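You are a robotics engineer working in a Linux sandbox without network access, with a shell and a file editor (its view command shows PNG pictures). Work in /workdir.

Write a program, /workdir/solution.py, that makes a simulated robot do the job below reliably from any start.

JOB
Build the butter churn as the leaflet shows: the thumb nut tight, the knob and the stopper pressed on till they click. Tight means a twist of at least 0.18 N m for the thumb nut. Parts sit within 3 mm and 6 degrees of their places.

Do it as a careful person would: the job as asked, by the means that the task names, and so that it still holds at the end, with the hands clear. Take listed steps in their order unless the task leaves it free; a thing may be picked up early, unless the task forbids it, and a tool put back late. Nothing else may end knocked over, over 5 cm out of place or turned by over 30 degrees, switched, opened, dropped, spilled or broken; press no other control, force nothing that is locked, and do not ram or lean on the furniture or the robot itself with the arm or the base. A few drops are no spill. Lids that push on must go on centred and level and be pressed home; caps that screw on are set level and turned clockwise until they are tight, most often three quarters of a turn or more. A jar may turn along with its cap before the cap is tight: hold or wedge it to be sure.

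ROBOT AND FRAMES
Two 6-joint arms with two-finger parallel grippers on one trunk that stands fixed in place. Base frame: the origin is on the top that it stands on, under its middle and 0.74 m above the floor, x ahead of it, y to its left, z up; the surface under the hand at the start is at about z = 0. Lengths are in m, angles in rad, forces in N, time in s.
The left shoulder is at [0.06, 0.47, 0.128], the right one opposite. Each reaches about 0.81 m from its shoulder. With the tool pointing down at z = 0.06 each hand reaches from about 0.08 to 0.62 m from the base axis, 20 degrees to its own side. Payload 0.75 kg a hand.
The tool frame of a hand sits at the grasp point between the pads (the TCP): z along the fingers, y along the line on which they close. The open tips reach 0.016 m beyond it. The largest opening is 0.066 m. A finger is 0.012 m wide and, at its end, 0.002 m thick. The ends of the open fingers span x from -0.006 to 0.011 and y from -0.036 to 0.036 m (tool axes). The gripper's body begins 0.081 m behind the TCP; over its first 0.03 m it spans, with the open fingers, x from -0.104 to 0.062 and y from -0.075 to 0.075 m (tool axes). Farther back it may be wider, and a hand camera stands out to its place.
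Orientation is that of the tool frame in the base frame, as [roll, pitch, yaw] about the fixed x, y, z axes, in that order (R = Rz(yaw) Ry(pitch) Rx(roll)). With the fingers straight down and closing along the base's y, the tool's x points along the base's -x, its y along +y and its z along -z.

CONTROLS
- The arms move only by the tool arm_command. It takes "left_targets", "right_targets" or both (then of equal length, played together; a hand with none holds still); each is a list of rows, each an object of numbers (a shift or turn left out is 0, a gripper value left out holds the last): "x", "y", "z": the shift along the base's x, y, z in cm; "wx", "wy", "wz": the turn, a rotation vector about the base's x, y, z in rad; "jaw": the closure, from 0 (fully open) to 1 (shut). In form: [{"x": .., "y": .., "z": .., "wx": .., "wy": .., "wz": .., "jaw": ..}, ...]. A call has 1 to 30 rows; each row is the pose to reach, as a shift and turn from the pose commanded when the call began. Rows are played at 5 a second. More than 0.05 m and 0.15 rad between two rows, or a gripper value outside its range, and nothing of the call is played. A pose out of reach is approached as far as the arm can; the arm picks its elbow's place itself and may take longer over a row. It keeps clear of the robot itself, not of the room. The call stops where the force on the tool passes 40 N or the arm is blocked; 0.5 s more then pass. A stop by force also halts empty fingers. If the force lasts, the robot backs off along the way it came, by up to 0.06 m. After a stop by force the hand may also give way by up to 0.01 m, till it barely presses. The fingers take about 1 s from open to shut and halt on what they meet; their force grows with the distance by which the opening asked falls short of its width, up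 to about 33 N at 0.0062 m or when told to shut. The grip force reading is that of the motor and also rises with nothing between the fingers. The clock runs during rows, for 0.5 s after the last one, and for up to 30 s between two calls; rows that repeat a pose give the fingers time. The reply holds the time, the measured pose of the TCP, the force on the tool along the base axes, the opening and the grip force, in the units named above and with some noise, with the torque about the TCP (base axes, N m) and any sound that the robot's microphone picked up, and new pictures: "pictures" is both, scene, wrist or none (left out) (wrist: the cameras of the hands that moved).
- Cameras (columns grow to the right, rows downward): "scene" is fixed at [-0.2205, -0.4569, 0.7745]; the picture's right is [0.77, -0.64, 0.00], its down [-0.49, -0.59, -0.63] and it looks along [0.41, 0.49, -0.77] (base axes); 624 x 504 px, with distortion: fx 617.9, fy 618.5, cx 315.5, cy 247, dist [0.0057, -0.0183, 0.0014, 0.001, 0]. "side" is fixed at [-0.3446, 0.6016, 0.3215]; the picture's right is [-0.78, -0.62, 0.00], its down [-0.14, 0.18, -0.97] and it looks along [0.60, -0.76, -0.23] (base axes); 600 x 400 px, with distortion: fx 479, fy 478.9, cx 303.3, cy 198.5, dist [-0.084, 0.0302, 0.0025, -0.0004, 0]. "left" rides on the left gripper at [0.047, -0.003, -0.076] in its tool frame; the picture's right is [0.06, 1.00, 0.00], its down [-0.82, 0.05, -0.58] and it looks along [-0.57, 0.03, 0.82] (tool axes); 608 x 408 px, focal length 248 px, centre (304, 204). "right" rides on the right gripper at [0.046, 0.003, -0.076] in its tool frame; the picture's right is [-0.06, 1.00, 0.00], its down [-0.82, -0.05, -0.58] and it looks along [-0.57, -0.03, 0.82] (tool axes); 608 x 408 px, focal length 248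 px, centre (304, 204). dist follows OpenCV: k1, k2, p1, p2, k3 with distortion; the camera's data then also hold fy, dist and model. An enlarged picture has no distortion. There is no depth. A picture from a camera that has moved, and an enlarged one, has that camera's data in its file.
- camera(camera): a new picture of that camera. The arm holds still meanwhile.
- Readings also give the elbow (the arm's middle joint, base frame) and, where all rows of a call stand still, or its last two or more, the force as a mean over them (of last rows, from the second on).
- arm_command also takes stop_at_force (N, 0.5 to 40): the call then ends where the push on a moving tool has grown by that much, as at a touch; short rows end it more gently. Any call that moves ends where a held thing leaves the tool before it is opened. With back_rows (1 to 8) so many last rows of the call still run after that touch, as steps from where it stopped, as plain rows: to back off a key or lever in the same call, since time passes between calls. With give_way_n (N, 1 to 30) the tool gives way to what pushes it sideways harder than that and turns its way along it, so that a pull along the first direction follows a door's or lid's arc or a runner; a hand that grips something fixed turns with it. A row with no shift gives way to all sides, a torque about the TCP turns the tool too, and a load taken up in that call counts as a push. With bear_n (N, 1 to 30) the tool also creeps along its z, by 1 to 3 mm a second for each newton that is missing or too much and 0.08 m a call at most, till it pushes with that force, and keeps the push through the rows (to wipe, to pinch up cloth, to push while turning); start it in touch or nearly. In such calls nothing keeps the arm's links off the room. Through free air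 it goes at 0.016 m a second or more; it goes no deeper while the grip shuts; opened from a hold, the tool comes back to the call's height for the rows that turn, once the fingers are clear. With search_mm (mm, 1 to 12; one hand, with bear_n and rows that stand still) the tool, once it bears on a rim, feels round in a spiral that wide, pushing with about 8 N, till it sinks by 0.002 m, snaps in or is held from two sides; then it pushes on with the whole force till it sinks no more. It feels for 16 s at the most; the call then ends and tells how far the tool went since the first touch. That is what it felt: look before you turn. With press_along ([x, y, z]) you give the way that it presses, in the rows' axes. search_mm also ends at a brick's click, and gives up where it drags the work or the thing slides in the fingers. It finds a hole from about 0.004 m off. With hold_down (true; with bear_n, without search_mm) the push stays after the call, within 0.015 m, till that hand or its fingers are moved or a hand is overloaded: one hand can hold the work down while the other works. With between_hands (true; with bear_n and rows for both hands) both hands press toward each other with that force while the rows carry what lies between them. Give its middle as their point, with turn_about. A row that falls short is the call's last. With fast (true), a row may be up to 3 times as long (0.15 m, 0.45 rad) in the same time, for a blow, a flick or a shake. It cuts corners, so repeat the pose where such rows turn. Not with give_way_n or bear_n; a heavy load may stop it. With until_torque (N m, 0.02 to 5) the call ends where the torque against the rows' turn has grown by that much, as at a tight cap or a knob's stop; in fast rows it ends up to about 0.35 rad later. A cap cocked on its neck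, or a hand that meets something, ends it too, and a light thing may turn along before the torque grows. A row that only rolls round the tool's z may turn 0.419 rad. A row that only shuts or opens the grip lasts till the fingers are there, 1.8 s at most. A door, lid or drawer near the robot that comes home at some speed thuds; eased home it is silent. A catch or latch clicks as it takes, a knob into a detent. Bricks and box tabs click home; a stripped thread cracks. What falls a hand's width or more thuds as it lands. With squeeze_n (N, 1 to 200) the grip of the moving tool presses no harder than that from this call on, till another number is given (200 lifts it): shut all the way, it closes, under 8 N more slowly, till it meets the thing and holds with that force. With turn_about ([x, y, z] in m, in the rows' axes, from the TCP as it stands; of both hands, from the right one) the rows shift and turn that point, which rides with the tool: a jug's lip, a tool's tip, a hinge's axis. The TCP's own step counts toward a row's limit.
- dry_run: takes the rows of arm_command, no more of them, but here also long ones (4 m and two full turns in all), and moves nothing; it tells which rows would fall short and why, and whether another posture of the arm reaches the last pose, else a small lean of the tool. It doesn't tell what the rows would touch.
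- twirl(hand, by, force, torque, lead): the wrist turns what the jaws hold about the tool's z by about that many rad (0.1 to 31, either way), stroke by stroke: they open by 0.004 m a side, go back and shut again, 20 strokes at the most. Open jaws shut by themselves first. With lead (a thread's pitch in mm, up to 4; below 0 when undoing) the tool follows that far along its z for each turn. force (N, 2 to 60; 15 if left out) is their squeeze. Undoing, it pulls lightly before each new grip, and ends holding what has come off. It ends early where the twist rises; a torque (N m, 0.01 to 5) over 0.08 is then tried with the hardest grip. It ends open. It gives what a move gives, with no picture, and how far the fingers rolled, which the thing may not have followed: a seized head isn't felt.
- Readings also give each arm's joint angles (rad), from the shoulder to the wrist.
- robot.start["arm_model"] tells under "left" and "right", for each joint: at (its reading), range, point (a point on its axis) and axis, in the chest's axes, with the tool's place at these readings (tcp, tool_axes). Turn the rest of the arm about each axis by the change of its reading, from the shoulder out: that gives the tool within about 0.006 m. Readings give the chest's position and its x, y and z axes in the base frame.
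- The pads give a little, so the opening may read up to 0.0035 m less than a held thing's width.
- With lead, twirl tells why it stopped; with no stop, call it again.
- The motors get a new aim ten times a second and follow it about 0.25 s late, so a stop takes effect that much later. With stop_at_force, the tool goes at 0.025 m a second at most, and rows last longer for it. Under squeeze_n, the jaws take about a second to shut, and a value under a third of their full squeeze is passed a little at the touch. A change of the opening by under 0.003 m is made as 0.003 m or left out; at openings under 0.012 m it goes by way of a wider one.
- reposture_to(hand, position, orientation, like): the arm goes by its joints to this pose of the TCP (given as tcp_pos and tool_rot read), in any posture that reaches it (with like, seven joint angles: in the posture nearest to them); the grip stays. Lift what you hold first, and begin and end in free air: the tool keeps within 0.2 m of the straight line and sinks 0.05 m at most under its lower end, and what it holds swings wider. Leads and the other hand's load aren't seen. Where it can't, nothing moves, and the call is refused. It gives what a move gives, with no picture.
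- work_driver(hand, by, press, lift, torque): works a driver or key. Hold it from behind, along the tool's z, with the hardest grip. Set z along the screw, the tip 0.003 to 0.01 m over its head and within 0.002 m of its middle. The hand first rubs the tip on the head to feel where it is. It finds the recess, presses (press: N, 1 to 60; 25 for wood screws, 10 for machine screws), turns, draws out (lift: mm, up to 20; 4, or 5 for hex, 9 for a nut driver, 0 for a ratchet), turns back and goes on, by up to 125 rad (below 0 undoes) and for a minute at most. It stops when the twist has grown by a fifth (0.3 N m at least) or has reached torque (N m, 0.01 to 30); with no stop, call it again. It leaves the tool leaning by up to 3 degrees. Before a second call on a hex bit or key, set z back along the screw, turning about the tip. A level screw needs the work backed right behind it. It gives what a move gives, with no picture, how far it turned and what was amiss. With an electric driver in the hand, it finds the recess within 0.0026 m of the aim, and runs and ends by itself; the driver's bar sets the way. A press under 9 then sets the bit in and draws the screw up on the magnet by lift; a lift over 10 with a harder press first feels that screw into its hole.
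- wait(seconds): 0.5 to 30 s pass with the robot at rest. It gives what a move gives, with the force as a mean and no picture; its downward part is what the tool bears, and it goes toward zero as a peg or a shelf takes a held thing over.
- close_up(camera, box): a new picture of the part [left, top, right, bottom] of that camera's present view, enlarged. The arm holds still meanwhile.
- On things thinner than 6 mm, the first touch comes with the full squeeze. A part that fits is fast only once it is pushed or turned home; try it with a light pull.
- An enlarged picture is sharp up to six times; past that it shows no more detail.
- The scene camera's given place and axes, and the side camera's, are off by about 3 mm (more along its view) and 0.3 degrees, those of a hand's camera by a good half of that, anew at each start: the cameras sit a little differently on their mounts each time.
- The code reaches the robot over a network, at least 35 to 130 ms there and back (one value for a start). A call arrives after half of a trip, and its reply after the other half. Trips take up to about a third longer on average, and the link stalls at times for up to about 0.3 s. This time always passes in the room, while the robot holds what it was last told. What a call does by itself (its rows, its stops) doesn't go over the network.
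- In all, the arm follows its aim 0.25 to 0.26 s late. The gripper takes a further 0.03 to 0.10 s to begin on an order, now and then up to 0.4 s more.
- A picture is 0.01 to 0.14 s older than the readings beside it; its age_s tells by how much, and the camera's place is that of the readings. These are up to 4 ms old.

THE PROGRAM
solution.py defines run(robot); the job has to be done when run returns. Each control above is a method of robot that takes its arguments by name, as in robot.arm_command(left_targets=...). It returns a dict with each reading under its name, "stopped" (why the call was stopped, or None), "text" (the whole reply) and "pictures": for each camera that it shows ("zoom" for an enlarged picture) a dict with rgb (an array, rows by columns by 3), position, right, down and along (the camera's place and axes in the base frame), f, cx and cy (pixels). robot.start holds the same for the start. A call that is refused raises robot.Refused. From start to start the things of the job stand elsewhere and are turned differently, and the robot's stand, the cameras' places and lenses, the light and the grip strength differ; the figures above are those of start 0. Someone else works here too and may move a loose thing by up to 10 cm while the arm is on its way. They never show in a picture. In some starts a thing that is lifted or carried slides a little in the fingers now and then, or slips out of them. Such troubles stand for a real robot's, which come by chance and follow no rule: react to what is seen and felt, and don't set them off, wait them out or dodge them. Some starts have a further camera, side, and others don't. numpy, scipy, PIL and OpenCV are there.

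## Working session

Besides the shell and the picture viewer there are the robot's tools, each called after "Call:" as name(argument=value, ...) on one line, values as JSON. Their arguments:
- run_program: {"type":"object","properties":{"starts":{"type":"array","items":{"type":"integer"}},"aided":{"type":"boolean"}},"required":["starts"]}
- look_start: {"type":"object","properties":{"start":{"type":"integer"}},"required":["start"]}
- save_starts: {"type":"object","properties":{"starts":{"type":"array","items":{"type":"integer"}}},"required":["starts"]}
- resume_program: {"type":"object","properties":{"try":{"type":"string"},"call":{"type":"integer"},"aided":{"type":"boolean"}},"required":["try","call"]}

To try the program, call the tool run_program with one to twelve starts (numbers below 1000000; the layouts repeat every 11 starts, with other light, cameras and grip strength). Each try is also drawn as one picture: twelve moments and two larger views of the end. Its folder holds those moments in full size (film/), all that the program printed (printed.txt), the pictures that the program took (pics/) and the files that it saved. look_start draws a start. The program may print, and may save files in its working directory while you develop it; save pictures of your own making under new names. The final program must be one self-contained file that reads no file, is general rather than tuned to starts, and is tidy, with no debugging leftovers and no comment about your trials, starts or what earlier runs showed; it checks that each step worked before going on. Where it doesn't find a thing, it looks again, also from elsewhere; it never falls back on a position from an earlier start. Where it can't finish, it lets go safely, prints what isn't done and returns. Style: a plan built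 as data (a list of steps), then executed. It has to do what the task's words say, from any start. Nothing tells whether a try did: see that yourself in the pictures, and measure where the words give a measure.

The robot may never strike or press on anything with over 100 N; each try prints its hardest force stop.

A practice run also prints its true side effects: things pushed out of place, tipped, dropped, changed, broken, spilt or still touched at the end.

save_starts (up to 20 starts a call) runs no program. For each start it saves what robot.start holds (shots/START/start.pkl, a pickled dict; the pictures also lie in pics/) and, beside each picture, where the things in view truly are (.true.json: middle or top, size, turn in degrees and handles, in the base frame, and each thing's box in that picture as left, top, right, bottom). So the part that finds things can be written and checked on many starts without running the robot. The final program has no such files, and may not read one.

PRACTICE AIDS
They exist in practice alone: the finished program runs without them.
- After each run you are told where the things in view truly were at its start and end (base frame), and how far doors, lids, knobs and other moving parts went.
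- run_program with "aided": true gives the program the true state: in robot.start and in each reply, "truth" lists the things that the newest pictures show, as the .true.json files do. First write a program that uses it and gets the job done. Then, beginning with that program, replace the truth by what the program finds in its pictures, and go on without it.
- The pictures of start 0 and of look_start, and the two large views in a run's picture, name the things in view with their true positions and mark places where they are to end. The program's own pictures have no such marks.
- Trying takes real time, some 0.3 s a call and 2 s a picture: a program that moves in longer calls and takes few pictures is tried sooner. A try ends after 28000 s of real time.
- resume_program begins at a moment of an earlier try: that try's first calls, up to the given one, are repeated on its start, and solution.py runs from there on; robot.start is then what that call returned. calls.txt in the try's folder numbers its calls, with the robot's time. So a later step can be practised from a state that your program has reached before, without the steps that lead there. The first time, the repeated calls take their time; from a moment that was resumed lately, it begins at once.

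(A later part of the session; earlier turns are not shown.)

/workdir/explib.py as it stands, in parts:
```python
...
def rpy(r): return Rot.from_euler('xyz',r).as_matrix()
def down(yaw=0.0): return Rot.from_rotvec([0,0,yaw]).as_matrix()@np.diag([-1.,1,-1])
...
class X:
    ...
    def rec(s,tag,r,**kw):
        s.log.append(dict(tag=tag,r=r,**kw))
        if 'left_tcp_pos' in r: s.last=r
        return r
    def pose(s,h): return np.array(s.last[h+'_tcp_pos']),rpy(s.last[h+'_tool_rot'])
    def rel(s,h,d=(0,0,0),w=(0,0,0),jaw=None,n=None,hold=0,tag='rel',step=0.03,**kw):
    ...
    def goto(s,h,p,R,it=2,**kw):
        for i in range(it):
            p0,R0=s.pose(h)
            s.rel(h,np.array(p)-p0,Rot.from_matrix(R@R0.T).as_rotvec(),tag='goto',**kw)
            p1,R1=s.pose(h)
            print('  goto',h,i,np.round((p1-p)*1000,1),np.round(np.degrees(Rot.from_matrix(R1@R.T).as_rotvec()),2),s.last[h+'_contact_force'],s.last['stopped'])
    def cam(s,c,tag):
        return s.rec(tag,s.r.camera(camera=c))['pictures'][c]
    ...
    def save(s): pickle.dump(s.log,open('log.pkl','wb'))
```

View /workdir/runs/003_start2/film.png

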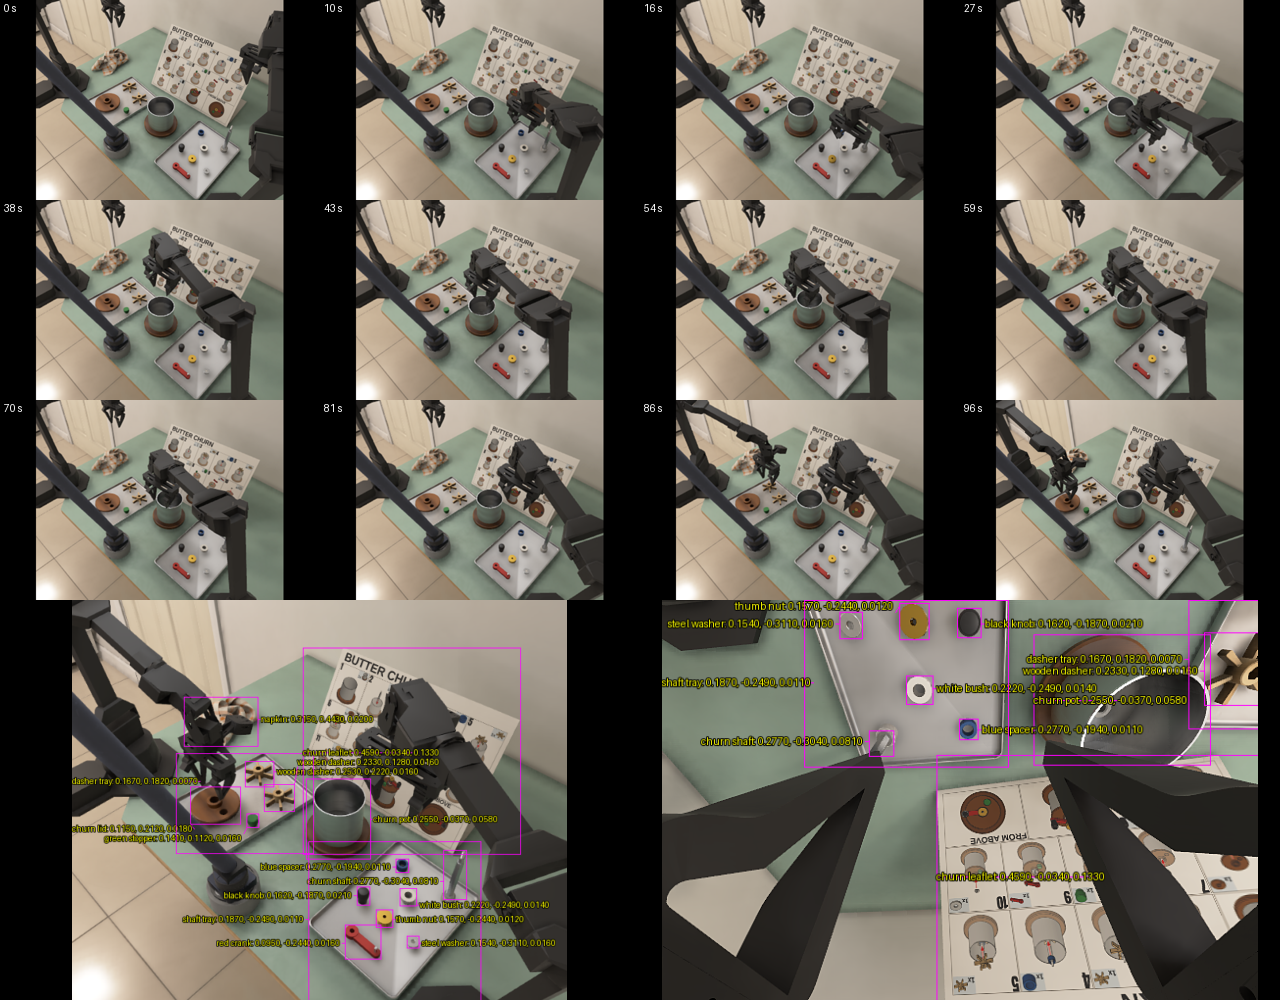

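```bash
cd /workdir; cat explib.py > solution.py; cat >> solution.py <<'E'
def dry(x,h,poses):
    p0,R0=x.pose(h); rows=[]
    for p,yaw in poses:
        d=(np.array(p)-p0)*100
        rows.append(dict(x=float(d[0]),y=float(d[1]),z=float(d[2]),wz=float(yaw)))
    return x.r.dry_run(**{h+'_targets':rows})
def run(robot):
    x=X(robot)
    x.goto('right',[0.25,-0.28,0.25],down(),it=1)
    x.goto('left',[0.25,0.25,0.25],down(),it=1)
    first=True; out=open('dry.txt','w')
    for h,pts in (('right',[(0.076,-0.26,0.012),(0.076,-0.235,0.012),(0.095,-0.22,0.012),(0.135,-0.325,0.015),(0.138,-0.255,0.012),(0.142,-0.195,0.025),(0.17,-0.04,0.1),(0.17,-0.04,0.16),(0.12,-0.04,0.16)]),('left',[(0.10,0.215,0.025),(0.136,0.113,0.02),(0.226,0.135,0.02),(0.17,-0.04,0.1),(0.17,-0.04,0.16),(0.12,-0.04,0.16)])):
        for p in pts:
            res=[]
            for yaw in np.radians([-150,-120,-90,-60,-30,0,30,60,90,120,150]):
                r=dry(x,h,[((0.25,-0.28 if h=='right' else 0.25,0.25),yaw),((p[0],p[1],0.2),yaw),(p,yaw)])
                print(h,p,round(np.degrees(yaw)),r['text'],file=out)
                res.append('x' if 'short' in r['text'] and 'row' in r['text'] else 'ok')
            print(h,p,res)
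E
```

```text
(no output)
```

Call:
run_program(starts=[2])

```text
start 2: the program ran to its end; ended at 16 s after 167 calls; force stops 0; side effects: none; picture: runs/004_start2/film.png
truly, at the start (base frame, m): churn pot middle [0.201, -0.04, 0.058], turned -78.0 degrees; churn shaft middle [0.277, -0.304, 0.081], turned -90.0 degrees; wooden dasher middle [0.253, 0.222, 0.016], turned -95.0 degrees; blue spacer middle [0.277, -0.194, 0.011], turned -90.0 degrees; wooden dasher middle [0.233, 0.128, 0.016], turned -95.0 degrees; churn lid middle [0.115, 0.212, 0.018], turned -95.0 degrees; white bush middle [0.222, -0.249, 0.014], turned -90.0 degrees; red crank middle [0.095, -0.244, 0.016], turned -90.0 degrees; steel washer middle [0.154, -0.311, 0.016], turned -90.0 degrees; green stopper middle [0.141, 0.112, 0.016], turned -95.0 degrees; thumb nut middle [0.157, -0.244, 0.012], turned -90.0 degrees; black knob middle [0.162, -0.187, 0.021], turned -90.0 degrees; napkin middle [0.315, 0.443, 0.02], its own corners [[0.324, 0.457, 0.001], [0.218, 0.387, 0.003], [0.215, 0.483, 0.008], [0.319, 0.418, 0.054]], 19% lying open; shaft tray middle [0.187, -0.249, 0.011], turned -90.0 degrees; churn leaflet middle [0.459, -0.034, 0.133], turned -86.0 degrees; dasher tray middle [0.167, 0.182, 0.007], turned -95.0 degrees
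truly, at the end (base frame, m): churn pot middle [0.201, -0.04, 0.058], turned -78.0 degrees; churn shaft middle [0.277, -0.304, 0.081], turned -90.0 degrees; wooden dasher middle [0.253, 0.222, 0.016], turned -95.0 degrees; blue spacer middle [0.277, -0.194, 0.011], turned -90.0 degrees; wooden dasher middle [0.233, 0.128, 0.016], turned -95.0 degrees; churn lid middle [0.115, 0.212, 0.018], turned -95.0 degrees; white bush middle [0.222, -0.249, 0.014], turned -90.0 degrees; red crank middle [0.095, -0.244, 0.016], turned -90.0 degrees; steel washer middle [0.154, -0.311, 0.016], turned -90.0 degrees; green stopper middle [0.141, 0.112, 0.016], turned -95.0 degrees; thumb nut middle [0.157, -0.244, 0.012], turned -90.0 degrees; black knob middle [0.162, -0.187, 0.021], turned -90.0 degrees; shaft tray middle [0.187, -0.249, 0.011], turned -90.0 degrees; dasher tray middle [0.167, 0.182, 0.007], turned -95.0 degrees; napkin middle [0.315, 0.443, 0.02], its own corners [[0.324, 0.457, 0.001], [0.218, 0.387, 0.003], [0.215, 0.483, 0.008], [0.319, 0.418, 0.054]], 19% lying open; churn leaflet middle [0.459, -0.034, 0.133], turned -86.0 degrees
  goto right 0 [ 1.3  0.5 -2.3] [-0.61  0.57  0.09] [6.7, 6.3, 5.6] None
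  goto left 0 [0.  1.8 2. ] [ 0.38 -0.29  0.26] [-3.8, 4.9, -6.0] None
right (0.076, -0.26, 0.012) ['x', 'x', 'x', 'x', 'x', 'x', 'x', 'x', 'x', 'x', 'x']
right (0.076, -0.235, 0.012) ['x', 'x', 'x', 'x', 'x', 'x', 'x', 'x', 'x', 'x', 'x']
right (0.095, -0.22, 0.012) ['x', 'x', 'x', 'x', 'x', 'x', 'x', 'x', 'x', 'x', 'x']
right (0.135, -0.325, 0.015) ['x', 'x', 'ok', 'x', 'x', 'x', 'x', 'ok', 'ok', 'x', 'x']
right (0.138, -0.255, 0.012) ['x', 'x', 'ok', 'ok', 'ok', 'ok', 'ok', 'ok', 'ok', 'ok', 'ok']
right (0.142, -0.195, 0.025) ['x', 'x', 'ok', 'ok', 'ok', 'ok', 'ok', 'ok', 'ok', 'ok', 'ok']
right (0.17, -0.04, 0.1) ['x', 'x', 'ok', 'ok', 'ok', 'ok', 'ok', 'ok', 'ok', 'ok', 'ok']
right (0.17, -0.04, 0.16) ['x', 'x', 'ok', 'ok', 'ok', 'ok', 'ok', 'ok', 'ok', 'ok', 'ok']
right (0.12, -0.04, 0.16) ['x', 'x', 'x', 'x', 'x', 'x', 'x', 'x', 'x', 'x', 'x']
left (0.1, 0.215, 0.025) ['x', 'x', 'x', 'x', 'x', 'x', 'x', 'x', 'x', 'x', 'x']
left (0.136, 0.113, 0.02) ['x', 'x', 'x', 'x', 'x', 'x', 'x', 'x', 'x', 'x', 'x']
left (0.226, 0.135, 0.02) ['ok', 'ok', 'ok', 'ok', 'ok', 'ok', 'ok', 'ok', 'ok', 'x', 'x']
left (0.17, -0.04, 0.1) ['x', 'x', 'x', 'x', 'x', 'x', 'x', 'x', 'x', 'x', 'x']
left (0.17, -0.04, 0.16) ['x', 'x', 'x', 'x', 'x', 'x', 'x', 'x', 'x', 'x', 'x']
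left (0.12, -0.04, 0.16) ['x', 'x', 'x', 'x', 'x', 'x', 'x', 'x', 'x', 'x', 'x']
```

```bash
cd /workdir; head -c 2500 runs/004_start2/dry.txt
```

```text
right (0.076, -0.26, 0.012) -150 right hand would fall short: row 1, 2, 3 (row 1: joint 6 at its end (1 is at the shoulder); short by 0.002 m and 0.349 rad; no clear posture reaches the last pose from here; it does with the tool turned by [0.227, 0.122, 0.0] rad about the base axes)
right (0.076, -0.26, 0.012) -120 right hand would fall short: row 2, 3 (row 2: joint 6 at its end (1 is at the shoulder); short by 0.127 m and 0.0 rad; no clear posture reaches the last pose from here; it does with the tool turned by [0.14, 0.227, 0.0] rad about the base axes)
right (0.076, -0.26, 0.012) -90 right hand would fall short: row 2, 3 (row 2: the arm would meet the robot's body; short by 0.039 m and 0.0 rad; no clear posture reaches the last pose from here; it does with the tool turned by [0.0, 0.262, 0.0] rad about the base axes)
right (0.076, -0.26, 0.012) -60 right hand would fall short: row 2, 3 (row 2: the arm would meet the robot's body; short by 0.04 m and 0.0 rad; no clear posture reaches the last pose from here; it does with the tool turned by [-0.122, 0.227, 0.0] rad about the base axes)
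right (0.076, -0.26, 0.012) -30 right hand would fall short: row 2, 3 (row 2: the arm would meet the robot's body; short by 0.04 m and 0.0 rad; no clear posture reaches the last pose from here; it does with the tool turned by [-0.07, 0.244, 0.0] rad about the base axes)
right (0.076, -0.26, 0.012) 0 right hand would fall short: row 2, 3 (row 2: the arm would meet the robot's body; short by 0.038 m and 0.0 rad; no clear posture reaches the last pose from here; it does with the tool turned by [0.0, 0.262, 0.0] rad about the base axes)
right (0.076, -0.26, 0.012) 30 right hand would fall short: row 2, 3 (row 2: the arm would meet the robot's body; short by 0.037 m and 0.0 rad; no clear posture reaches the last pose from here; it does with the tool turned by [-0.122, 0.227, 0.0] rad about the base axes)
right (0.076, -0.26, 0.012) 60 right hand would fall short: row 2, 3 (row 2: the arm would meet the robot's body; short by 0.036 m and 0.0 rad; no clear posture reaches the last pose from here; it does with the tool turned by [-0.07, 0.244, 0.0] rad about the base axes)
right (0.076, -0.26, 0.012) 90 right hand would fall short: row 2, 3 (row 2: the arm would meet the robot's body; short by 0.035 m and 0.0 rad; no clear posture reaches the last pose from here; it does with the tool turned by [0.0, 0.262, 0.0] rad about the base axes)
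right (0.076, -0.26, 0.012) 120 right hand wo
```

```bash
cd /workdir; grep -E "\) (-60|0|60) " runs/004_start2/dry.txt | sed -e 's/hand would fall short: //; s/the arm would meet the robot.s body/BODY/; s/no clear posture reaches the last pose from here/NOPOST/; s/rad about the base axes//; s/it does with the tool turned by/lean/' | cut -c1-200
```

```text
right (0.076, -0.26, 0.012) -60 right row 2, 3 (row 2: BODY; short by 0.04 m and 0.0 rad; NOPOST; lean [-0.122, 0.227, 0.0] )
right (0.076, -0.26, 0.012) 0 right row 2, 3 (row 2: BODY; short by 0.038 m and 0.0 rad; NOPOST; lean [0.0, 0.262, 0.0] )
right (0.076, -0.26, 0.012) 60 right row 2, 3 (row 2: BODY; short by 0.036 m and 0.0 rad; NOPOST; lean [-0.07, 0.244, 0.0] )
right (0.076, -0.235, 0.012) -60 right row 2, 3 (row 2: BODY; short by 0.045 m and 0.0 rad; NOPOST; lean [0.07, 0.244, 0.0] )
right (0.076, -0.235, 0.012) 0 right row 2, 3 (row 2: BODY; short by 0.044 m and 0.0 rad; NOPOST; lean [0.0, 0.262, 0.0] )
right (0.076, -0.235, 0.012) 60 right row 2, 3 (row 2: BODY; short by 0.041 m and 0.0 rad; NOPOST; lean [-0.07, 0.244, 0.0] )
right (0.095, -0.22, 0.012) -60 right row 2, 3 (row 2: BODY; short by 0.03 m and 0.0 rad; NOPOST; lean [-0.122, 0.227, 0.0] )
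right (0.095, -0.22, 0.012) 0 right row 2, 3 (row 2: BODY; short by 0.028 m and 0.0 rad; NOPOST; lean [-0.192, 0.192, 0.0] )
right (0.095, -0.22, 0.012) 60 right row 2, 3 (row 2: BODY; short by 0.026 m and 0.0 rad; NOPOST; lean [-0.07, 0.244, 0.0] )
right (0.135, -0.325, 0.015) -60 right row 3 (row 3: BODY; short by 0.027 m and 0.0 rad; NOPOST; lean [-0.122, 0.227, 0.0] )
right (0.135, -0.325, 0.015) 0 right row 3 (row 3: BODY; short by 0.049 m and 0.0 rad; NOPOST; lean [-0.262, 0.0, 0.0] )
right (0.135, -0.325, 0.015) 60 every row is in reach
right (0.138, -0.255, 0.012) -60 every row is in reach
right (0.138, -0.255, 0.012) 0 every row is in reach
right (0.138, -0.255, 0.012) 60 every row is in reach
right (0.142, -0.195, 0.025) -60 every row is in reach
right (0.142, -0.195, 0.025) 0 every row is in reach
right (0.142, -0.195, 0.025) 60 every row is in reach
right (0.17, -0.04, 0.1) -60 every row is in reach
right (0.17, -0.04, 0.1) 0 every row is in reach
right (0.17, -0.04, 0.1) 60 every row is in reach
right (0.17, -0.04, 0.16) -60 every row is in reach
right (0.17, -0.04, 0.16) 0 every row is in reach
right (0.17, -0.04, 0.16) 60 every row is in reach
right (0.12, -0.04, 0.16) -60 right row 2, 3 (row 2: BODY; short by 0.068 m and 0.0 rad; NOPOST; lean [0.07, 0.244, 0.0] )
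right (0.12, -0.04, 0.16) 0 right row 2, 3 (row 2: BODY; short by 0.066 m and 0.0 rad; NOPOST; lean [0.0, 0.262, 0.0] )
right (0.12, -0.04, 0.16) 60 right row 2, 3 (row 2: BODY; short by 0.064 m and 0.0 rad; NOPOST; lean [-0.07, 0.244, 0.0] )
left (0.1, 0.215, 0.025) -60 left row 2, 3 (row 2: BODY; short by 0.022 m and 0.0 rad; NOPOST; lean [-0.122, 0.227, 0.0] )
left (0.1, 0.215, 0.025) 0 left row 2, 3 (row 2: BODY; short by 0.024 m and 0.0 rad; NOPOST; lean [-0.192, 0.192, 0.0] )
left (0.1, 0.215, 0.025) 60 left row 2, 3 (row 2: BODY; short by 0.023 m and 0.0 rad; NOPOST; lean [-0.227, 0.14, 0.0] )
left (0.136, 0.113, 0.02) -60 left row 2, 3 (row 2: BODY; short by 0.012 m and 0.0 rad; NOPOST; lean [-0.122, 0.227, 0.0] )
left (0.136, 0.113, 0.02) 0 left row 2, 3 (row 2: BODY; short by 0.015 m and 0.0 rad; NOPOST; lean [-0.262, 0.0, 0.0] )
left (0.136, 0.113, 0.02) 60 left row 2, 3 (row 2: BODY; short by 0.013 m and 0.0 rad; NOPOST; lean [-0.227, 0.14, 0.0] )
left (0.226, 0.135, 0.02) -60 every row is in reach
left (0.226, 0.135, 0.02) 0 every row is in reach
left (0.226, 0.135, 0.02) 60 every row is in reach
left (0.17, -0.04, 0.1) -60 left row 2, 3 (row 2: BODY; short by 0.02 m and 0.0 rad; NOPOST; lean [-0.122, 0.227, 0.0] )
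left (0.17, -0.04, 0.1) 0 left row 2, 3 (row 2: BODY; short by 0.027 m and 0.0 rad; NOPOST; lean [-0.192, 0.192, 0.0] )
left (0.17, -0.04, 0.1) 60 left row 2, 3 (row 2: BODY; short by 0.024 m and 0.0 rad; NOPOST; lean [-0.227, 0.14, 0.0] )
left (0.17, -0.04, 0.16) -60 left row 2, 3 (row 2: BODY; short by 0.02 m and 0.0 rad; NOPOST; lean [-0.122, 0.227, 0.0] )
left (0.17, -0.04, 0.16) 0 left row 2, 3 (row 2: BODY; short by 0.027 m and 0.0 rad; NOPOST; lean [-0.192, 0.192, 0.0] )
left (0.17, -0.04, 0.16) 60 left row 2, 3 (row 2: BODY; short by 0.024 m and 0.0 rad; NOPOST; lean [-0.227, 0.14, 0.0] )
left (0.12, -0.04, 0.16) -60 left row 2, 3 (row 2: BODY; short by 0.099 m and 0.0 rad; NOPOST; lean [-0.262, 0.454, -0.017] )
left (0.12, -0.04, 0.16) 0 left row 2, 3 (row 2: BODY; short by 0.102 m and 0.0 rad; NOPOST; lean [-0.367, 0.367, 0.0] )
left (0.12, -0.04, 0.16) 60 left row 2, 3 (row 2: BODY; short by 0.1 m and 0.0 rad; NOPOST; lean [-0.454, 0.262, 0.0] )
```

```bash
cd /workdir
cat >> explib.py <<'E'
JI=[0,1,3,4,5,6]
class Kin:
    def __init__(s,start,h):
        m=start['arm_model'][h]; c=np.array(start['chest position'])
        s.q0=np.array(m['at'])[JI]; s.pt=np.array(m['point'])[JI]+c
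        s.ax=np.array(m['axis'])[JI]; s.ax/=np.linalg.norm(s.ax,axis=1)[:,None]
        s.p=np.array(m['tcp'])+c; s.R=Rot.from_matrix(np.array(m['tool_axes']).T).as_matrix()
    def fk(s,q,jac=False):
        R=np.eye(3); t=np.zeros(3); A=[];P=[]
        for i in range(6):
            A.append(R@s.ax[i]); P.append(R@s.pt[i]+t)
            Ri=Rot.from_rotvec(s.ax[i]*(q[i]-s.q0[i])).as_matrix()
            t=t+R@(s.pt[i]-Ri@s.pt[i]); R=R@Ri
        p=R@s.p+t
        if jac: return p,R@s.R,np.array([np.r_[np.cross(a,p-o),a] for a,o in zip(A,P)]).T
        return p,R@s.R
    def ik(s,p,R,q):
        q=np.array(q,float)
        for i in range(30):
            p1,R1,J=s.fk(q,True); e=np.r_[p-p1,Rot.from_matrix(R@R1.T).as_rotvec()]
            if np.abs(e).max()<1e-7: break
            dq=np.linalg.solve(J.T@J+1e-6*np.eye(6),J.T@e); q+=dq*min(1,0.3/np.abs(dq).max())
        return q
E
python3 -c "
from explib import *
L=pickle.load(open('runs/003_start2/log.pkl','rb'))
for h in ('right','left'):
    K=Kin(L[0]['r'],h); E=[]
    for e in L:
        r=e['r']
        if h+'_tcp_pos' in r:
            p,R=K.fk(np.array(r[h+'_joint angles'])[JI]); E.append(np.r_[(p-r[h+'_tcp_pos'])*1e3,np.degrees(Rot.from_matrix(R@rpy(r[h+'_tool_rot']).T).as_rotvec())])
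    E=np.array(E); print(h,E.mean(0).round(2),E.std(0).round(2),np.abs(E).max(0).round(2))
# commanded track
K=Kin(L[0]['r'],'right'); p=np.array(L[0]['r']['right_tcp_pos']); R=rpy(L[0]['r']['right_tool_rot'])
S=[e for e in L if e['tag']=='step']
p=np.array(L[53]['r']['right_tcp_pos']); R=down(); 
for e in S:
    p=p+e['d']; q=np.array(e['r']['right_joint angles'])[JI]; qc=K.ik(p,R,q); _,_,J=K.fk(q,True)
    tau=-J.T@np.r_[e['r']['right_contact_force'],e['r']['right_wrist_torque']]
    print(((qc-q)*1e3).round(0),tau.round(2))
"

```

```text
right [-0.15  0.27 -0.08 -0.    0.01 -0.02] [0.25 0.25 0.31 0.06 0.05 0.06] [0.85 1.01 0.8  0.14 0.18 0.15]
left [-0.04 -0.02 -0.07 -0.02 -0.    0.02] [0.13 0.19 0.19 0.02 0.05 0.04] [0.36 0.69 0.66 0.13 0.15 0.13]
[-4. -3.  2. -1. -7. -5.] [ 0.14  0.28 -1.12  0.02 -0.84 -0.04]
[-5. -1. -0. -1. -6. -6.] [-0.23 -0.25 -2.04 -0.11 -1.3   0.01]
[-5. -2. -1. -1. -5. -8.] [ 0.03 -0.54 -2.97 -0.02 -1.86 -0.03]
[-4. -1. -3. -1. -5. -7.] [-0.38 -0.27 -2.44 -0.21 -1.64 -0.03]
[-5. -3. -3. -1. -6. -7.] [-0.45 -1.27 -4.27 -0.19 -2.53  0.02]
[-4. -1. -4. -1. -5. -7.] [-0.05 -1.38 -4.19 -0.05 -2.39 -0.05]
[-4. -1. -4. -1. -6. -7.] [-0.36 -1.15 -3.89 -0.18 -2.29 -0.02]
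[-5. -3. -0. -1. -8. -8.] [ 0.03 -1.32 -4.1  -0.03 -2.38 -0.03]
[-2. -4.  2. -1. -9. -5.] [-0.34 -0.42 -2.45 -0.16 -1.68  0.  ]
[ -1.  -6.   5.  -1. -10.  -2.] [ 0.09  0.6   0.14  0.07 -0.28  0.04]
[  0.  -8.   8.  -1. -11.  -0.] [ 0.32  1.36  1.88  0.11  0.67 -0.01]
[  3. -12.  11.  -1. -11.   2.] [-0.07  1.26  1.79 -0.06  0.61 -0.01]
[ -0. -13.  13.  -1. -12.  -1.] [0.35 0.97 0.82 0.16 0.11 0.05]
[  2. -15.  14.  -1. -13.   1.] [0.09 0.99 1.32 0.08 0.45 0.05]
[  1. -17.  12.  -1. -14.   0.] [ 0.56  1.32  2.54  0.19  1.13 -0.04]
[ -1. -19.  12.  -1. -13.   0.] [ 0.37  0.83  1.78  0.17  0.81 -0.  ]
[  0. -14.   4.  -1. -10.  -1.] [ 0.47 -0.46 -1.37  0.24 -0.89  0.05]
[-1. -8. -4. -1. -7.  0.] [-0.12 -1.34 -3.81 -0.08 -2.22  0.01]
[ 0. -3. -4. -1. -5. -1.] [ 0.03 -1.54 -4.23  0.01 -2.34  0.02]
[-1. -1. -5. -1. -5.  0.] [ 0.06 -1.19 -3.88 -0.02 -2.27  0.  ]
[ 0. -2. -4. -1. -6. -1.] [-0.35 -1.17 -4.14 -0.11 -2.49  0.01]
[ 1. -2. -5. -1. -5.  0.] [ 0.03 -1.76 -4.23  0.02 -2.27 -0.01]
[ 1. -2. -7. -1. -5.  0.] [ 0.02 -1.34 -4.15  0.02 -2.44  0.02]
[ 0. -1. -6. -1. -5.  1.] [ 0.22 -1.54 -4.14  0.13 -2.37  0.02]
[-1. -7.  2. -1. -9. -2.] [ 0.62 -0.24 -1.87  0.31 -1.3   0.04]
[ -2. -12.  10.  -1. -12.  -3.] [ 0.21  0.68  0.92  0.09  0.35 -0.02]
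[ -3. -17.  15.  -1. -15.  -4.] [0.38 1.61 2.59 0.1  1.1  0.  ]
[ -4. -22.  16.  -1. -14.  -5.] [-0.05  1.13  2.84 -0.03  1.5  -0.  ]
[ -5. -27.  12.  -1. -12.  -6.] [-0.24  1.53  3.56 -0.15  1.86 -0.04]
[ -4. -32.  15.  -1. -14.  -5.] [-0.16  0.93  3.57 -0.1   2.19 -0.02]
[ -5. -38.  13.  -1. -15.  -6.] [-0.61  0.68  4.01 -0.28  2.64  0.  ]
[ -5. -42.  17.  -1. -16.  -6.] [ 0.14  0.62  3.88  0.03  2.54 -0.04]
[ -5. -42.  11.  -1. -11.  -6.] [ 0.05  0.23  3.24 -0.02  2.39 -0.02]
[ -5. -43.   7.  -1.  -6.  -6.] [-0.03 -0.43  2.   -0.04  1.98 -0.05]
[ -5. -43.   2.  -1.  -5.  -6.] [-0.08 -1.56  0.59 -0.02  1.5  -0.01]
[ -5. -42.  -2.  -1.  -6.  -6.] [-0.32 -1.84 -0.39 -0.17  0.86 -0.03]
[ -5. -42.  -2.  -1.  -6.  -6.] [-0.2  -2.27 -1.31 -0.1   0.35 -0.01]
[ -5. -43.  -4.  -1.  -7.  -6.] [-0.22 -2.38 -1.53 -0.08  0.24 -0.  ]
[ -5. -41.  -4.  -1.  -5.  -6.] [-0.14 -2.21 -1.58 -0.08  0.09 -0.04]
[ -5. -42.  -5.  -1.  -4.  -6.] [-0.18 -2.59 -1.8  -0.09  0.14 -0.05]
[ -3. -41.  -1.  -1.  -8.  -6.] [ 0.01 -1.89 -0.7  -0.03  0.51 -0.05]
[ -3. -41.   4.  -1. -13.  -6.] [ 0.13 -1.01  0.84  0.04  1.02 -0.01]
[ -3. -38.   8.  -1. -15.  -6.] [-0.4   0.05  2.46 -0.21  1.74 -0.04]
[ -3. -38.  12.  -1. -15.  -6.] [ 0.16  0.85  3.75  0.04  2.34 -0.01]
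[ -3. -37.  13.  -1. -15.  -6.] [-0.31  0.83  4.04 -0.14  2.58 -0.  ]
[ -3. -37.  13.  -1. -13.  -6.] [ 0.11  0.95  3.75  0.03  2.26 -0.01]
[ -3. -35.  11.  -1. -13.  -6.] [-0.29  0.46  3.57 -0.13  2.41 -0.01]
[ -3. -35.  12.  -1. -13.  -6.] [-0.09  0.75  3.56 -0.07  2.24  0.  ]
```

```bash
cd /workdir; cat >> explib.py <<'E'
def tool(yaw,lean=0.0):
    return Rot.from_rotvec([0,0,yaw]).as_matrix()@Rot.from_rotvec([0,lean,0]).as_matrix()@np.diag([-1.,1,-1])
def dry(x,h,poses):
    p0,R0=x.pose(h); rows=[]
    for p,R in poses:
        d=(np.array(p)-p0)*100; w=Rot.from_matrix(R@R0.T).as_rotvec()
        rows.append(dict(x=float(d[0]),y=float(d[1]),z=float(d[2]),wx=float(w[0]),wy=float(w[1]),wz=float(w[2])))
    return x.r.dry_run(**{h+'_targets':rows})['text']
E
cat explib.py > solution.py; cat >> solution.py <<'E'
import re
def run(robot):
    x=X(robot); D=np.radians
    x.goto('right',[0.25,-0.28,0.25],down(),it=1)
    x.goto('left',[0.25,0.25,0.25],down(),it=1)
    out=[]
    def scan(h,y,z,yaw,lean):
        R=tool(D(yaw),D(lean))
        t=dry(x,h,[((0.25,-0.28 if h=='right' else 0.25,0.25),tool(D(yaw/2),D(lean/2))),((0.25,y,z),R),((-0.02,y,z),R)])
        m=re.search(r'row (\d): ([^;]*); short by ([\d.]+) m',t)
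        if not m: v=-20
        elif m.group(1)!='3': v=999
        else: v=round((float(m.group(3))-0.02)*1000)
        out.append((h,y,z,yaw,lean,v,t)); return v
    for h,ys in (('right',(-0.36,-0.32,-0.28,-0.24,-0.2,-0.16,-0.12,-0.08,-0.04,0,0.04)),('left',(0.28,0.24,0.2,0.16,0.12,0.08,0.04,0,-0.04,-0.08,-0.12))):
        for z in (0.02,0.1,0.2,0.27):
            print(h,'z',z,[scan(h,y,z,0,0) for y in ys])
    for y in (-0.225,-0.255):
      for yaw in (-90,-80,-70,-60,60,70,80,90,100,110,120):
        print('crank',y,yaw,[scan('right',y,0.012,yaw,l) for l in (-35,-25,-15,15,25,35)])
    for p in ((0.215,0.025),(0.113,0.02),(-0.04,0.1),(-0.04,0.2)):
      for yaw in (0,30,45,60,90,-135):
        print('left',p,yaw,[scan('left',p[0],p[1],yaw,l*(1 if yaw>-90 else -1)) for l in (10,15,20,25,30)])
    pickle.dump(out,open('dry.pkl','wb'))
E
```

```text
(no output)
```

Call:
run_program(starts=[0])

```text
start 0: the program ran to its end; ended at 31 s after 342 calls; force stops 0; side effects: none; picture: runs/005_start0/film.png
truly, at the start (base frame, m): churn pot middle [0.19, -0.031, 0.058], turned -92.0 degrees; churn shaft middle [0.261, -0.317, 0.081], turned -91.0 degrees; wooden dasher middle [0.243, 0.229, 0.016], turned -92.0 degrees; blue spacer middle [0.263, -0.207, 0.011], turned -91.0 degrees; wooden dasher middle [0.227, 0.133, 0.016], turned -92.0 degrees; churn lid middle [0.105, 0.211, 0.018], turned -92.0 degrees; white bush middle [0.207, -0.261, 0.014], turned -91.0 degrees; red crank middle [0.08, -0.255, 0.016], turned -91.0 degrees; steel washer middle [0.139, -0.322, 0.016], turned -91.0 degrees; green stopper middle [0.136, 0.113, 0.016], turned -92.0 degrees; thumb nut middle [0.142, -0.255, 0.012], turned -91.0 degrees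; black knob middle [0.148, -0.198, 0.021], turned -91.0 degrees; churn leaflet middle [0.449, -0.028, 0.133], turned -96.0 degrees; dasher tray middle [0.159, 0.184, 0.007], turned -92.0 degrees; shaft tray middle [0.172, -0.261, 0.011], turned -91.0 degrees
truly, at the end (base frame, m): churn pot middle [0.19, -0.031, 0.058], turned -92.0 degrees; churn shaft middle [0.261, -0.317, 0.081], turned -91.0 degrees; wooden dasher middle [0.243, 0.229, 0.016], turned -92.0 degrees; blue spacer middle [0.263, -0.207, 0.011], turned -91.0 degrees; wooden dasher middle [0.227, 0.133, 0.016], turned -92.0 degrees; churn lid middle [0.105, 0.211, 0.018], turned -92.0 degrees; white bush middle [0.207, -0.261, 0.014], turned -91.0 degrees; red crank middle [0.08, -0.255, 0.016], turned -91.0 degrees; steel washer middle [0.139, -0.322, 0.016], turned -91.0 degrees; green stopper middle [0.136, 0.113, 0.016], turned -92.0 degrees; thumb nut middle [0.142, -0.255, 0.012], turned -91.0 degrees; black knob middle [0.148, -0.198, 0.021], turned -91.0 degrees; shaft tray middle [0.172, -0.261, 0.011], turned -91.0 degrees; dasher tray middle [0.159, 0.184, 0.007], turned -92.0 degrees; napkin middle [0.315, 0.443, 0.02], its own corners [[0.324, 0.457, 0.001], [0.218, 0.387, 0.003], [0.215, 0.483, 0.008], [0.319, 0.418, 0.054]], 19% lying open; churn leaflet middle [0.449, -0.028, 0.133], turned -96.0 degrees
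0, 100, 108, 119, 126, 138, 147, 156, 166, 176, 184]
right z 0.27 [90, 99, 108, 117, 126, 138, 147, 156, 166, 176, 999]
left z 0.02 [106, 115, 125, 135, 143, 153, 163, 171, 181, 191, 999]
left z 0.1 [107, 115, 125, 134, 144, 153, 162, 171, 181, 191, 999]
left z 0.2 [108, 118, 125, 135, 145, 154, 163, 171, 181, 999, 999]
left z 0.27 [106, 116, 125, 135, 145, 154, 163, 171, 999, 999, 999]
crank -0.225 -90 [151, 144, 137, 113, 140, 161]
crank -0.225 -80 [170, 159, 146, 103, 123, 135]
crank -0.225 -70 [188, 171, 154, 95, 84, 106]
crank -0.225 -60 [205, 184, 160, 88, 65, 52]
crank -0.225 60 [191, 141, 131, 101, 91, 81]
crank -0.225 70 [144, 125, 121, 107, 103, 100]
crank -0.225 80 [109, 109, 110, 115, 119, 121]
crank -0.225 90 [89, 96, 103, 127, 134, 141]
crank -0.225 100 [69, 80, 93, 134, 148, 162]
crank -0.225 110 [50, 67, 85, 145, 162, 179]
crank -0.225 120 [32, 53, 77, 150, 174, 195]
crank -0.255 -90 [144, 137, 129, 112, 182, 189]
crank -0.255 -80 [164, 152, 138, 96, 159, 163]
crank -0.255 -70 [181, 166, 147, 88, 132, 135]
crank -0.255 -60 [198, 177, 153, 81, 101, 103]
crank -0.255 60 [178, 134, 124, 93, 84, 74]
crank -0.255 70 [128, 118, 113, 100, 96, 93]
crank -0.255 80 [102, 102, 103, 108, 111, 115]
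crank -0.255 90 [82, 89, 96, 119, 127, 134]
crank -0.255 100 [62, 74, 87, 128, 141, 155]
crank -0.255 110 [43, 60, 78, 138, 156, 172]
crank -0.255 120 [26, 46, 69, 143, 167, 188]
left (0.215, 0.025) 0 [87, 70, 53, 38, 22]
left (0.215, 0.025) 30 [90, 73, 56, 40, 24]
left (0.215, 0.025) 45 [94, 80, 64, 50, 36]
left (0.215, 0.025) 60 [101, 88, 77, 65, 54]
left (0.215, 0.025) 90 [118, 113, 111, 106, 145]
left (0.215, 0.025) -135 [86, 70, 55, 42, 29]
left (0.113, 0.02) 0 [111, 94, 77, 62, 46]
left (0.113, 0.02) 30 [114, 97, 80, 63, 48]
left (0.113, 0.02) 45 [118, 104, 88, 74, 61]
left (0.113, 0.02) 60 [125, 111, 100, 88, 77]
left (0.113, 0.02) 90 [141, 137, 132, 128, 125]
left (0.113, 0.02) -135 [110, 95, 81, 65, 54]
left (-0.04, 0.1) 0 [146, 129, 114, 97, 81]
left (-0.04, 0.1) 30 [149, 132, 115, 99, 84]
left (-0.04, 0.1) 45 [154, 139, 125, 110, 96]
left (-0.04, 0.1) 60 [159, 148, 136, 125, 115]
left (-0.04, 0.1) 90 [176, 172, 169, 164, 163]
left (-0.04, 0.1) -135 [147, 132, 116, 103, 89]
left (-0.04, 0.2) 0 [999, 999, 999, 999, 999]
left (-0.04, 0.2) 30 [149, 132, 116, 101, 85]
left (-0.04, 0.2) 45 [155, 139, 125, 111, 96]
left (-0.04, 0.2) 60 [160, 149, 136, 125, 114]
left (-0.04, 0.2) 90 [175, 171, 167, 164, 161]
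left (-0.04, 0.2) -135 [147, 132, 116, 103, 89]
```

```bash
cd /workdir; head -7 runs/005_start0/printed.txt; python3 -c "
from explib import *
D=np.radians
out=pickle.load(open('runs/005_start0/dry.pkl','rb')); s=pickle.load(open('shots/0/start.pkl','rb'))
for h,y,z,yaw,lean,v,t in out:
    if v in (999,-20): continue
    if (lean==0 and z==0.1) or (lean in (-35,-15,35,30,15) and yaw in (0,90,-135,110,-70) and y in (-0.225,-0.04) and z<0.15):
        K=Kin(s,h); q=K.ik([v/1e3,y,z],tool(D(yaw),D(lean)),[1.2,0.2,1.6,0,1.3,1.2+(-D(yaw) if h=='right' else D(yaw))])
        print(h,y,z,yaw,lean,v,q.round(3),t[t.find('(')+7:][:30])
"

```

```text
  goto right 0 [ 0.2  0.2 -0.5] [-0.61  0.63  0.09] [4.2, 5.0, 4.5] None
  goto left 0 [ 0.6 -3.   5.5] [-0.21 -0.    0.21] [4.8, -6.7, 4.3] None
right z 0.02 [196, 163, 109, 119, 128, 137, 147, 156, 166, 174, 184]
right z 0.1 [114, 100, 109, 118, 127, 137, 147, 156, 166, 174, 184]
right z 0.2 [90, 100, 108, 119, 126, 138, 147, 156, 166, 176, 184]
right z 0.27 [90, 99, 108, 117, 126, 138, 147, 156, 166, 176, 999]
left z 0.02 [106, 115, 125, 135, 143, 153, 163, 171, 181, 191, 999]
right -0.36 0.1 0 0 114 [ 1.115e+00 -7.660e-01  2.626e+00  1.000e-03  1.281e+00  1.114e+00]  the arm would meet the robot'
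right -0.32 0.1 0 0 100 [ 1.311e+00 -6.170e-01  2.554e+00  1.000e-03  1.205e+00  1.310e+00]  the arm would meet the robot'
right -0.28 0.1 0 0 109 [ 1.319e+00 -4.500e-01  2.448e+00  1.000e-03  1.144e+00  1.318e+00]  the arm would meet the robot'
right -0.24 0.1 0 0 118 [ 1.324e+00 -3.010e-01  2.329e+00  1.000e-03  1.114e+00  1.323e+00]  the arm would meet the robot'
right -0.2 0.1 0 0 127 [ 1.328e+00 -1.640e-01  2.198e+00  1.000e-03  1.108e+00  1.327e+00]  the arm would meet the robot'
right -0.16 0.1 0 0 137 [ 1.328e+00 -3.500e-02  2.054e+00  1.000e-03  1.122e+00  1.326e+00]  the arm would meet the robot'
right -0.12 0.1 0 0 147 [1.327e+00 9.000e-02 1.898e+00 1.000e-03 1.154e+00 1.326e+00]  the arm would meet the robot'
right -0.08 0.1 0 0 156 [1.330e+00 2.140e-01 1.727e+00 1.000e-03 1.200e+00 1.329e+00]  the arm would meet the robot'
right -0.04 0.1 0 0 166 [1.329e+00 3.430e-01 1.536e+00 1.000e-03 1.264e+00 1.328e+00]  the arm would meet the robot'
right 0 0.1 0 0 174 [1.333e+00 4.790e-01 1.317e+00 1.000e-03 1.346e+00 1.332e+00]  the arm would meet the robot'
right 0.04 0.1 0 0 184 [1.332e+00 6.390e-01 1.044e+00 1.000e-03 1.459e+00 1.332e+00]  the arm would meet the robot'
left 0.28 0.1 0 0 107 [ 1.328e+00 -4.510e-01  2.449e+00  1.000e-03  1.144e+00  1.327e+00]  the arm would meet the robot'
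left 0.24 0.1 0 0 115 [ 1.336e+00 -3.030e-01  2.331e+00  1.000e-03  1.114e+00  1.335e+00]  the arm would meet the robot'
left 0.2 0.1 0 0 125 [ 1.335e+00 -1.650e-01  2.199e+00  1.000e-03  1.108e+00  1.334e+00]  the arm would meet the robot'
left 0.16 0.1 0 0 134 [ 1.337e+00 -3.700e-02  2.057e+00  1.000e-03  1.122e+00  1.336e+00]  the arm would meet the robot'
left 0.12 0.1 0 0 144 [1.335e+00 8.900e-02 1.901e+00 1.000e-03 1.153e+00 1.334e+00]  the arm would meet the robot'
left 0.08 0.1 0 0 153 [1.337e+00 2.120e-01 1.730e+00 1.000e-03 1.199e+00 1.336e+00]  the arm would meet the robot'
left 0.04 0.1 0 0 162 [1.338e+00 3.400e-01 1.540e+00 1.000e-03 1.262e+00 1.337e+00]  the arm would meet the robot'
left 0 0.1 0 0 171 [1.339e+00 4.770e-01 1.321e+00 1.000e-03 1.344e+00 1.338e+00]  the arm would meet the robot'
left -0.04 0.1 0 0 181 [1.338e+00 6.360e-01 1.049e+00 1.000e-03 1.456e+00 1.337e+00]  the arm would meet the robot'
left -0.08 0.1 0 0 191 [1.337e+00 8.590e-01 6.420e-01 1.000e-03 1.641e+00 1.336e+00]  the arm would meet the robot'
right -0.225 0.012 -70 -35 188 [ 1.324  0.337  2.037 -0.339  1.307  2.726]  the arm would meet the robot'
right -0.225 0.012 -70 -15 154 [ 1.317  0.114  2.252 -0.175  0.999  2.649]  the arm would meet the robot'
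right -0.225 0.012 -70 15 95 [ 1.309 -0.166  2.604  0.311  0.508  2.273]  the arm would meet the robot'
right -0.225 0.012 -70 35 106 [ 1.016 -0.168  2.774  1.328  0.484  1.038]  the arm would meet the robot'
right -0.225 0.012 90 -35 89 [ 1.352 -0.262  2.865  2.017  0.138 -2.202]  the arm would meet the robot'
right -0.225 0.012 90 -15 103 [ 1.352 -0.183  2.621  0.129  0.451 -0.328]  the arm would meet the robot'
right -0.225 0.012 90 15 127 [ 1.349  0.116  2.249 -0.067  1.034 -0.181]  the arm would meet the robot'
right -0.225 0.012 90 35 141 [ 1.349  0.348  2.017 -0.129  1.378 -0.158]  the arm would meet the robot'
right -0.225 0.012 110 -35 50 [ 1.362 -0.238  2.843  1.568  0.308 -2.041]  the arm would meet the robot'
right -0.225 0.012 110 -15 85 [ 1.357 -0.173  2.611  0.292  0.499 -0.806]  the arm would meet the robot'
right -0.225 0.012 110 15 145 [ 1.346  0.109  2.26  -0.168  1.001 -0.468]  the arm would meet the robot'
right -0.225 0.012 110 35 179 [ 1.348  0.332  2.046 -0.327  1.311 -0.398]  the arm would meet the robot'
left -0.04 0.1 0 15 129 [1.339 0.639 1.066 0.256 1.5   1.311]  the arm would meet the robot'
left -0.04 0.1 0 30 81 [1.338 0.653 1.109 0.51  1.519 1.274]  the arm would meet the robot'
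left -0.04 0.1 90 15 172 [1.331 0.444 1.398 0.071 1.045 2.873]  the arm would meet the robot'
left -0.04 0.1 90 30 163 [1.325 0.312 1.678 0.203 0.649 2.764]  the arm would meet the robot'
left -0.04 0.1 -135 -15 132 [ 1.346  0.492  1.319  0.237  1.199 -1.083]  the arm would meet the robot'
```

```bash
cd /workdir
cat explib.py > solution.py; cat >> solution.py <<'E'
def run(robot):
    x=X(robot); D=np.radians; h='right'; K=Kin(robot.start,h)
    try:
        p,R=x.pose(h); q=np.array(x.last[h+'_joint angles'])[JI]
        def cmd(p1,R1,**kw):
            nonlocal p,R
            r=x.rel(h,p1-p,Rot.from_matrix(R1@R.T).as_rotvec(),**kw); p,R=p1,R1
            x.log[-1]['cmd']=(p,R)
            return r
        cmd(np.array([0.21,-0.25,0.25]),down())
        cmd(np.array([0.2,-0.1,0.19]),down())
        x.rec('wait',robot.wait(seconds=2))
        qc=K.ik(p,R,q)
        for j in range(6):
            st=[0.004,0.008,0.005,0.008,0.008,0.008][j]
            for k,sg in enumerate([2,2,1,-1,-1,-1,-1,-1,-1,-1,-1,1,1,1,1,1,1,1,1,-5]):
                qc[j]+=sg*st
                r=cmd(*K.fk(qc),tag=f'j{j}',pictures='wrist'); x.log[-1]['qc']=qc.copy()
        for k in range(3):
            x.rec('wait',robot.wait(seconds=3)); x.cam(h,'creep')
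    finally: x.save()
E
```

```text
(no output)
```

Call:
run_program(starts=[1])

```text
start 1: the program ran to its end; ended at 113 s after 129 calls; force stops 0; side effects: none; picture: runs/006_start1/film.png
truly, at the start (base frame, m): churn pot middle [0.19, -0.036, 0.058], turned -80.0 degrees; churn shaft middle [0.26, -0.311, 0.081], turned -88.0 degrees; wooden dasher middle [0.249, 0.24, 0.016], turned -86.0 degrees; blue spacer middle [0.257, -0.201, 0.011], turned -88.0 degrees; wooden dasher middle [0.243, 0.143, 0.016], turned -86.0 degrees; churn lid middle [0.114, 0.208, 0.018], turned -86.0 degrees; white bush middle [0.204, -0.258, 0.014], turned -88.0 degrees; red crank middle [0.077, -0.257, 0.016], turned -88.0 degrees; steel washer middle [0.139, -0.322, 0.016], turned -88.0 degrees; green stopper middle [0.155, 0.113, 0.016], turned -86.0 degrees; thumb nut middle [0.139, -0.255, 0.012], turned -88.0 degrees; black knob middle [0.142, -0.198, 0.021], turned -88.0 degrees; churn leaflet middle [0.474, -0.049, 0.133], turned -86.0 degrees; dasher tray middle [0.17, 0.186, 0.007], turned -86.0 degrees; shaft tray middle [0.169, -0.259, 0.011], turned -88.0 degrees
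truly, at the end (base frame, m): churn pot middle [0.19, -0.036, 0.058], turned -80.0 degrees; churn shaft middle [0.26, -0.311, 0.081], turned -88.0 degrees; wooden dasher middle [0.249, 0.24, 0.016], turned -86.0 degrees; blue spacer middle [0.257, -0.201, 0.011], turned -88.0 degrees; wooden dasher middle [0.243, 0.143, 0.016], turned -86.0 degrees; churn lid middle [0.114, 0.208, 0.018], turned -86.0 degrees; white bush middle [0.204, -0.258, 0.014], turned -88.0 degrees; red crank middle [0.077, -0.257, 0.016], turned -88.0 degrees; steel washer middle [0.139, -0.322, 0.016], turned -88.0 degrees; green stopper middle [0.155, 0.113, 0.016], turned -86.0 degrees; thumb nut middle [0.139, -0.255, 0.012], turned -88.0 degrees; black knob middle [0.142, -0.198, 0.021], turned -88.0 degrees; churn leaflet middle [0.474, -0.049, 0.133], turned -86.0 degrees; shaft tray middle [0.169, -0.259, 0.011], turned -88.0 degrees; dasher tray middle [0.17, 0.186, 0.007], turned -86.0 degrees
```

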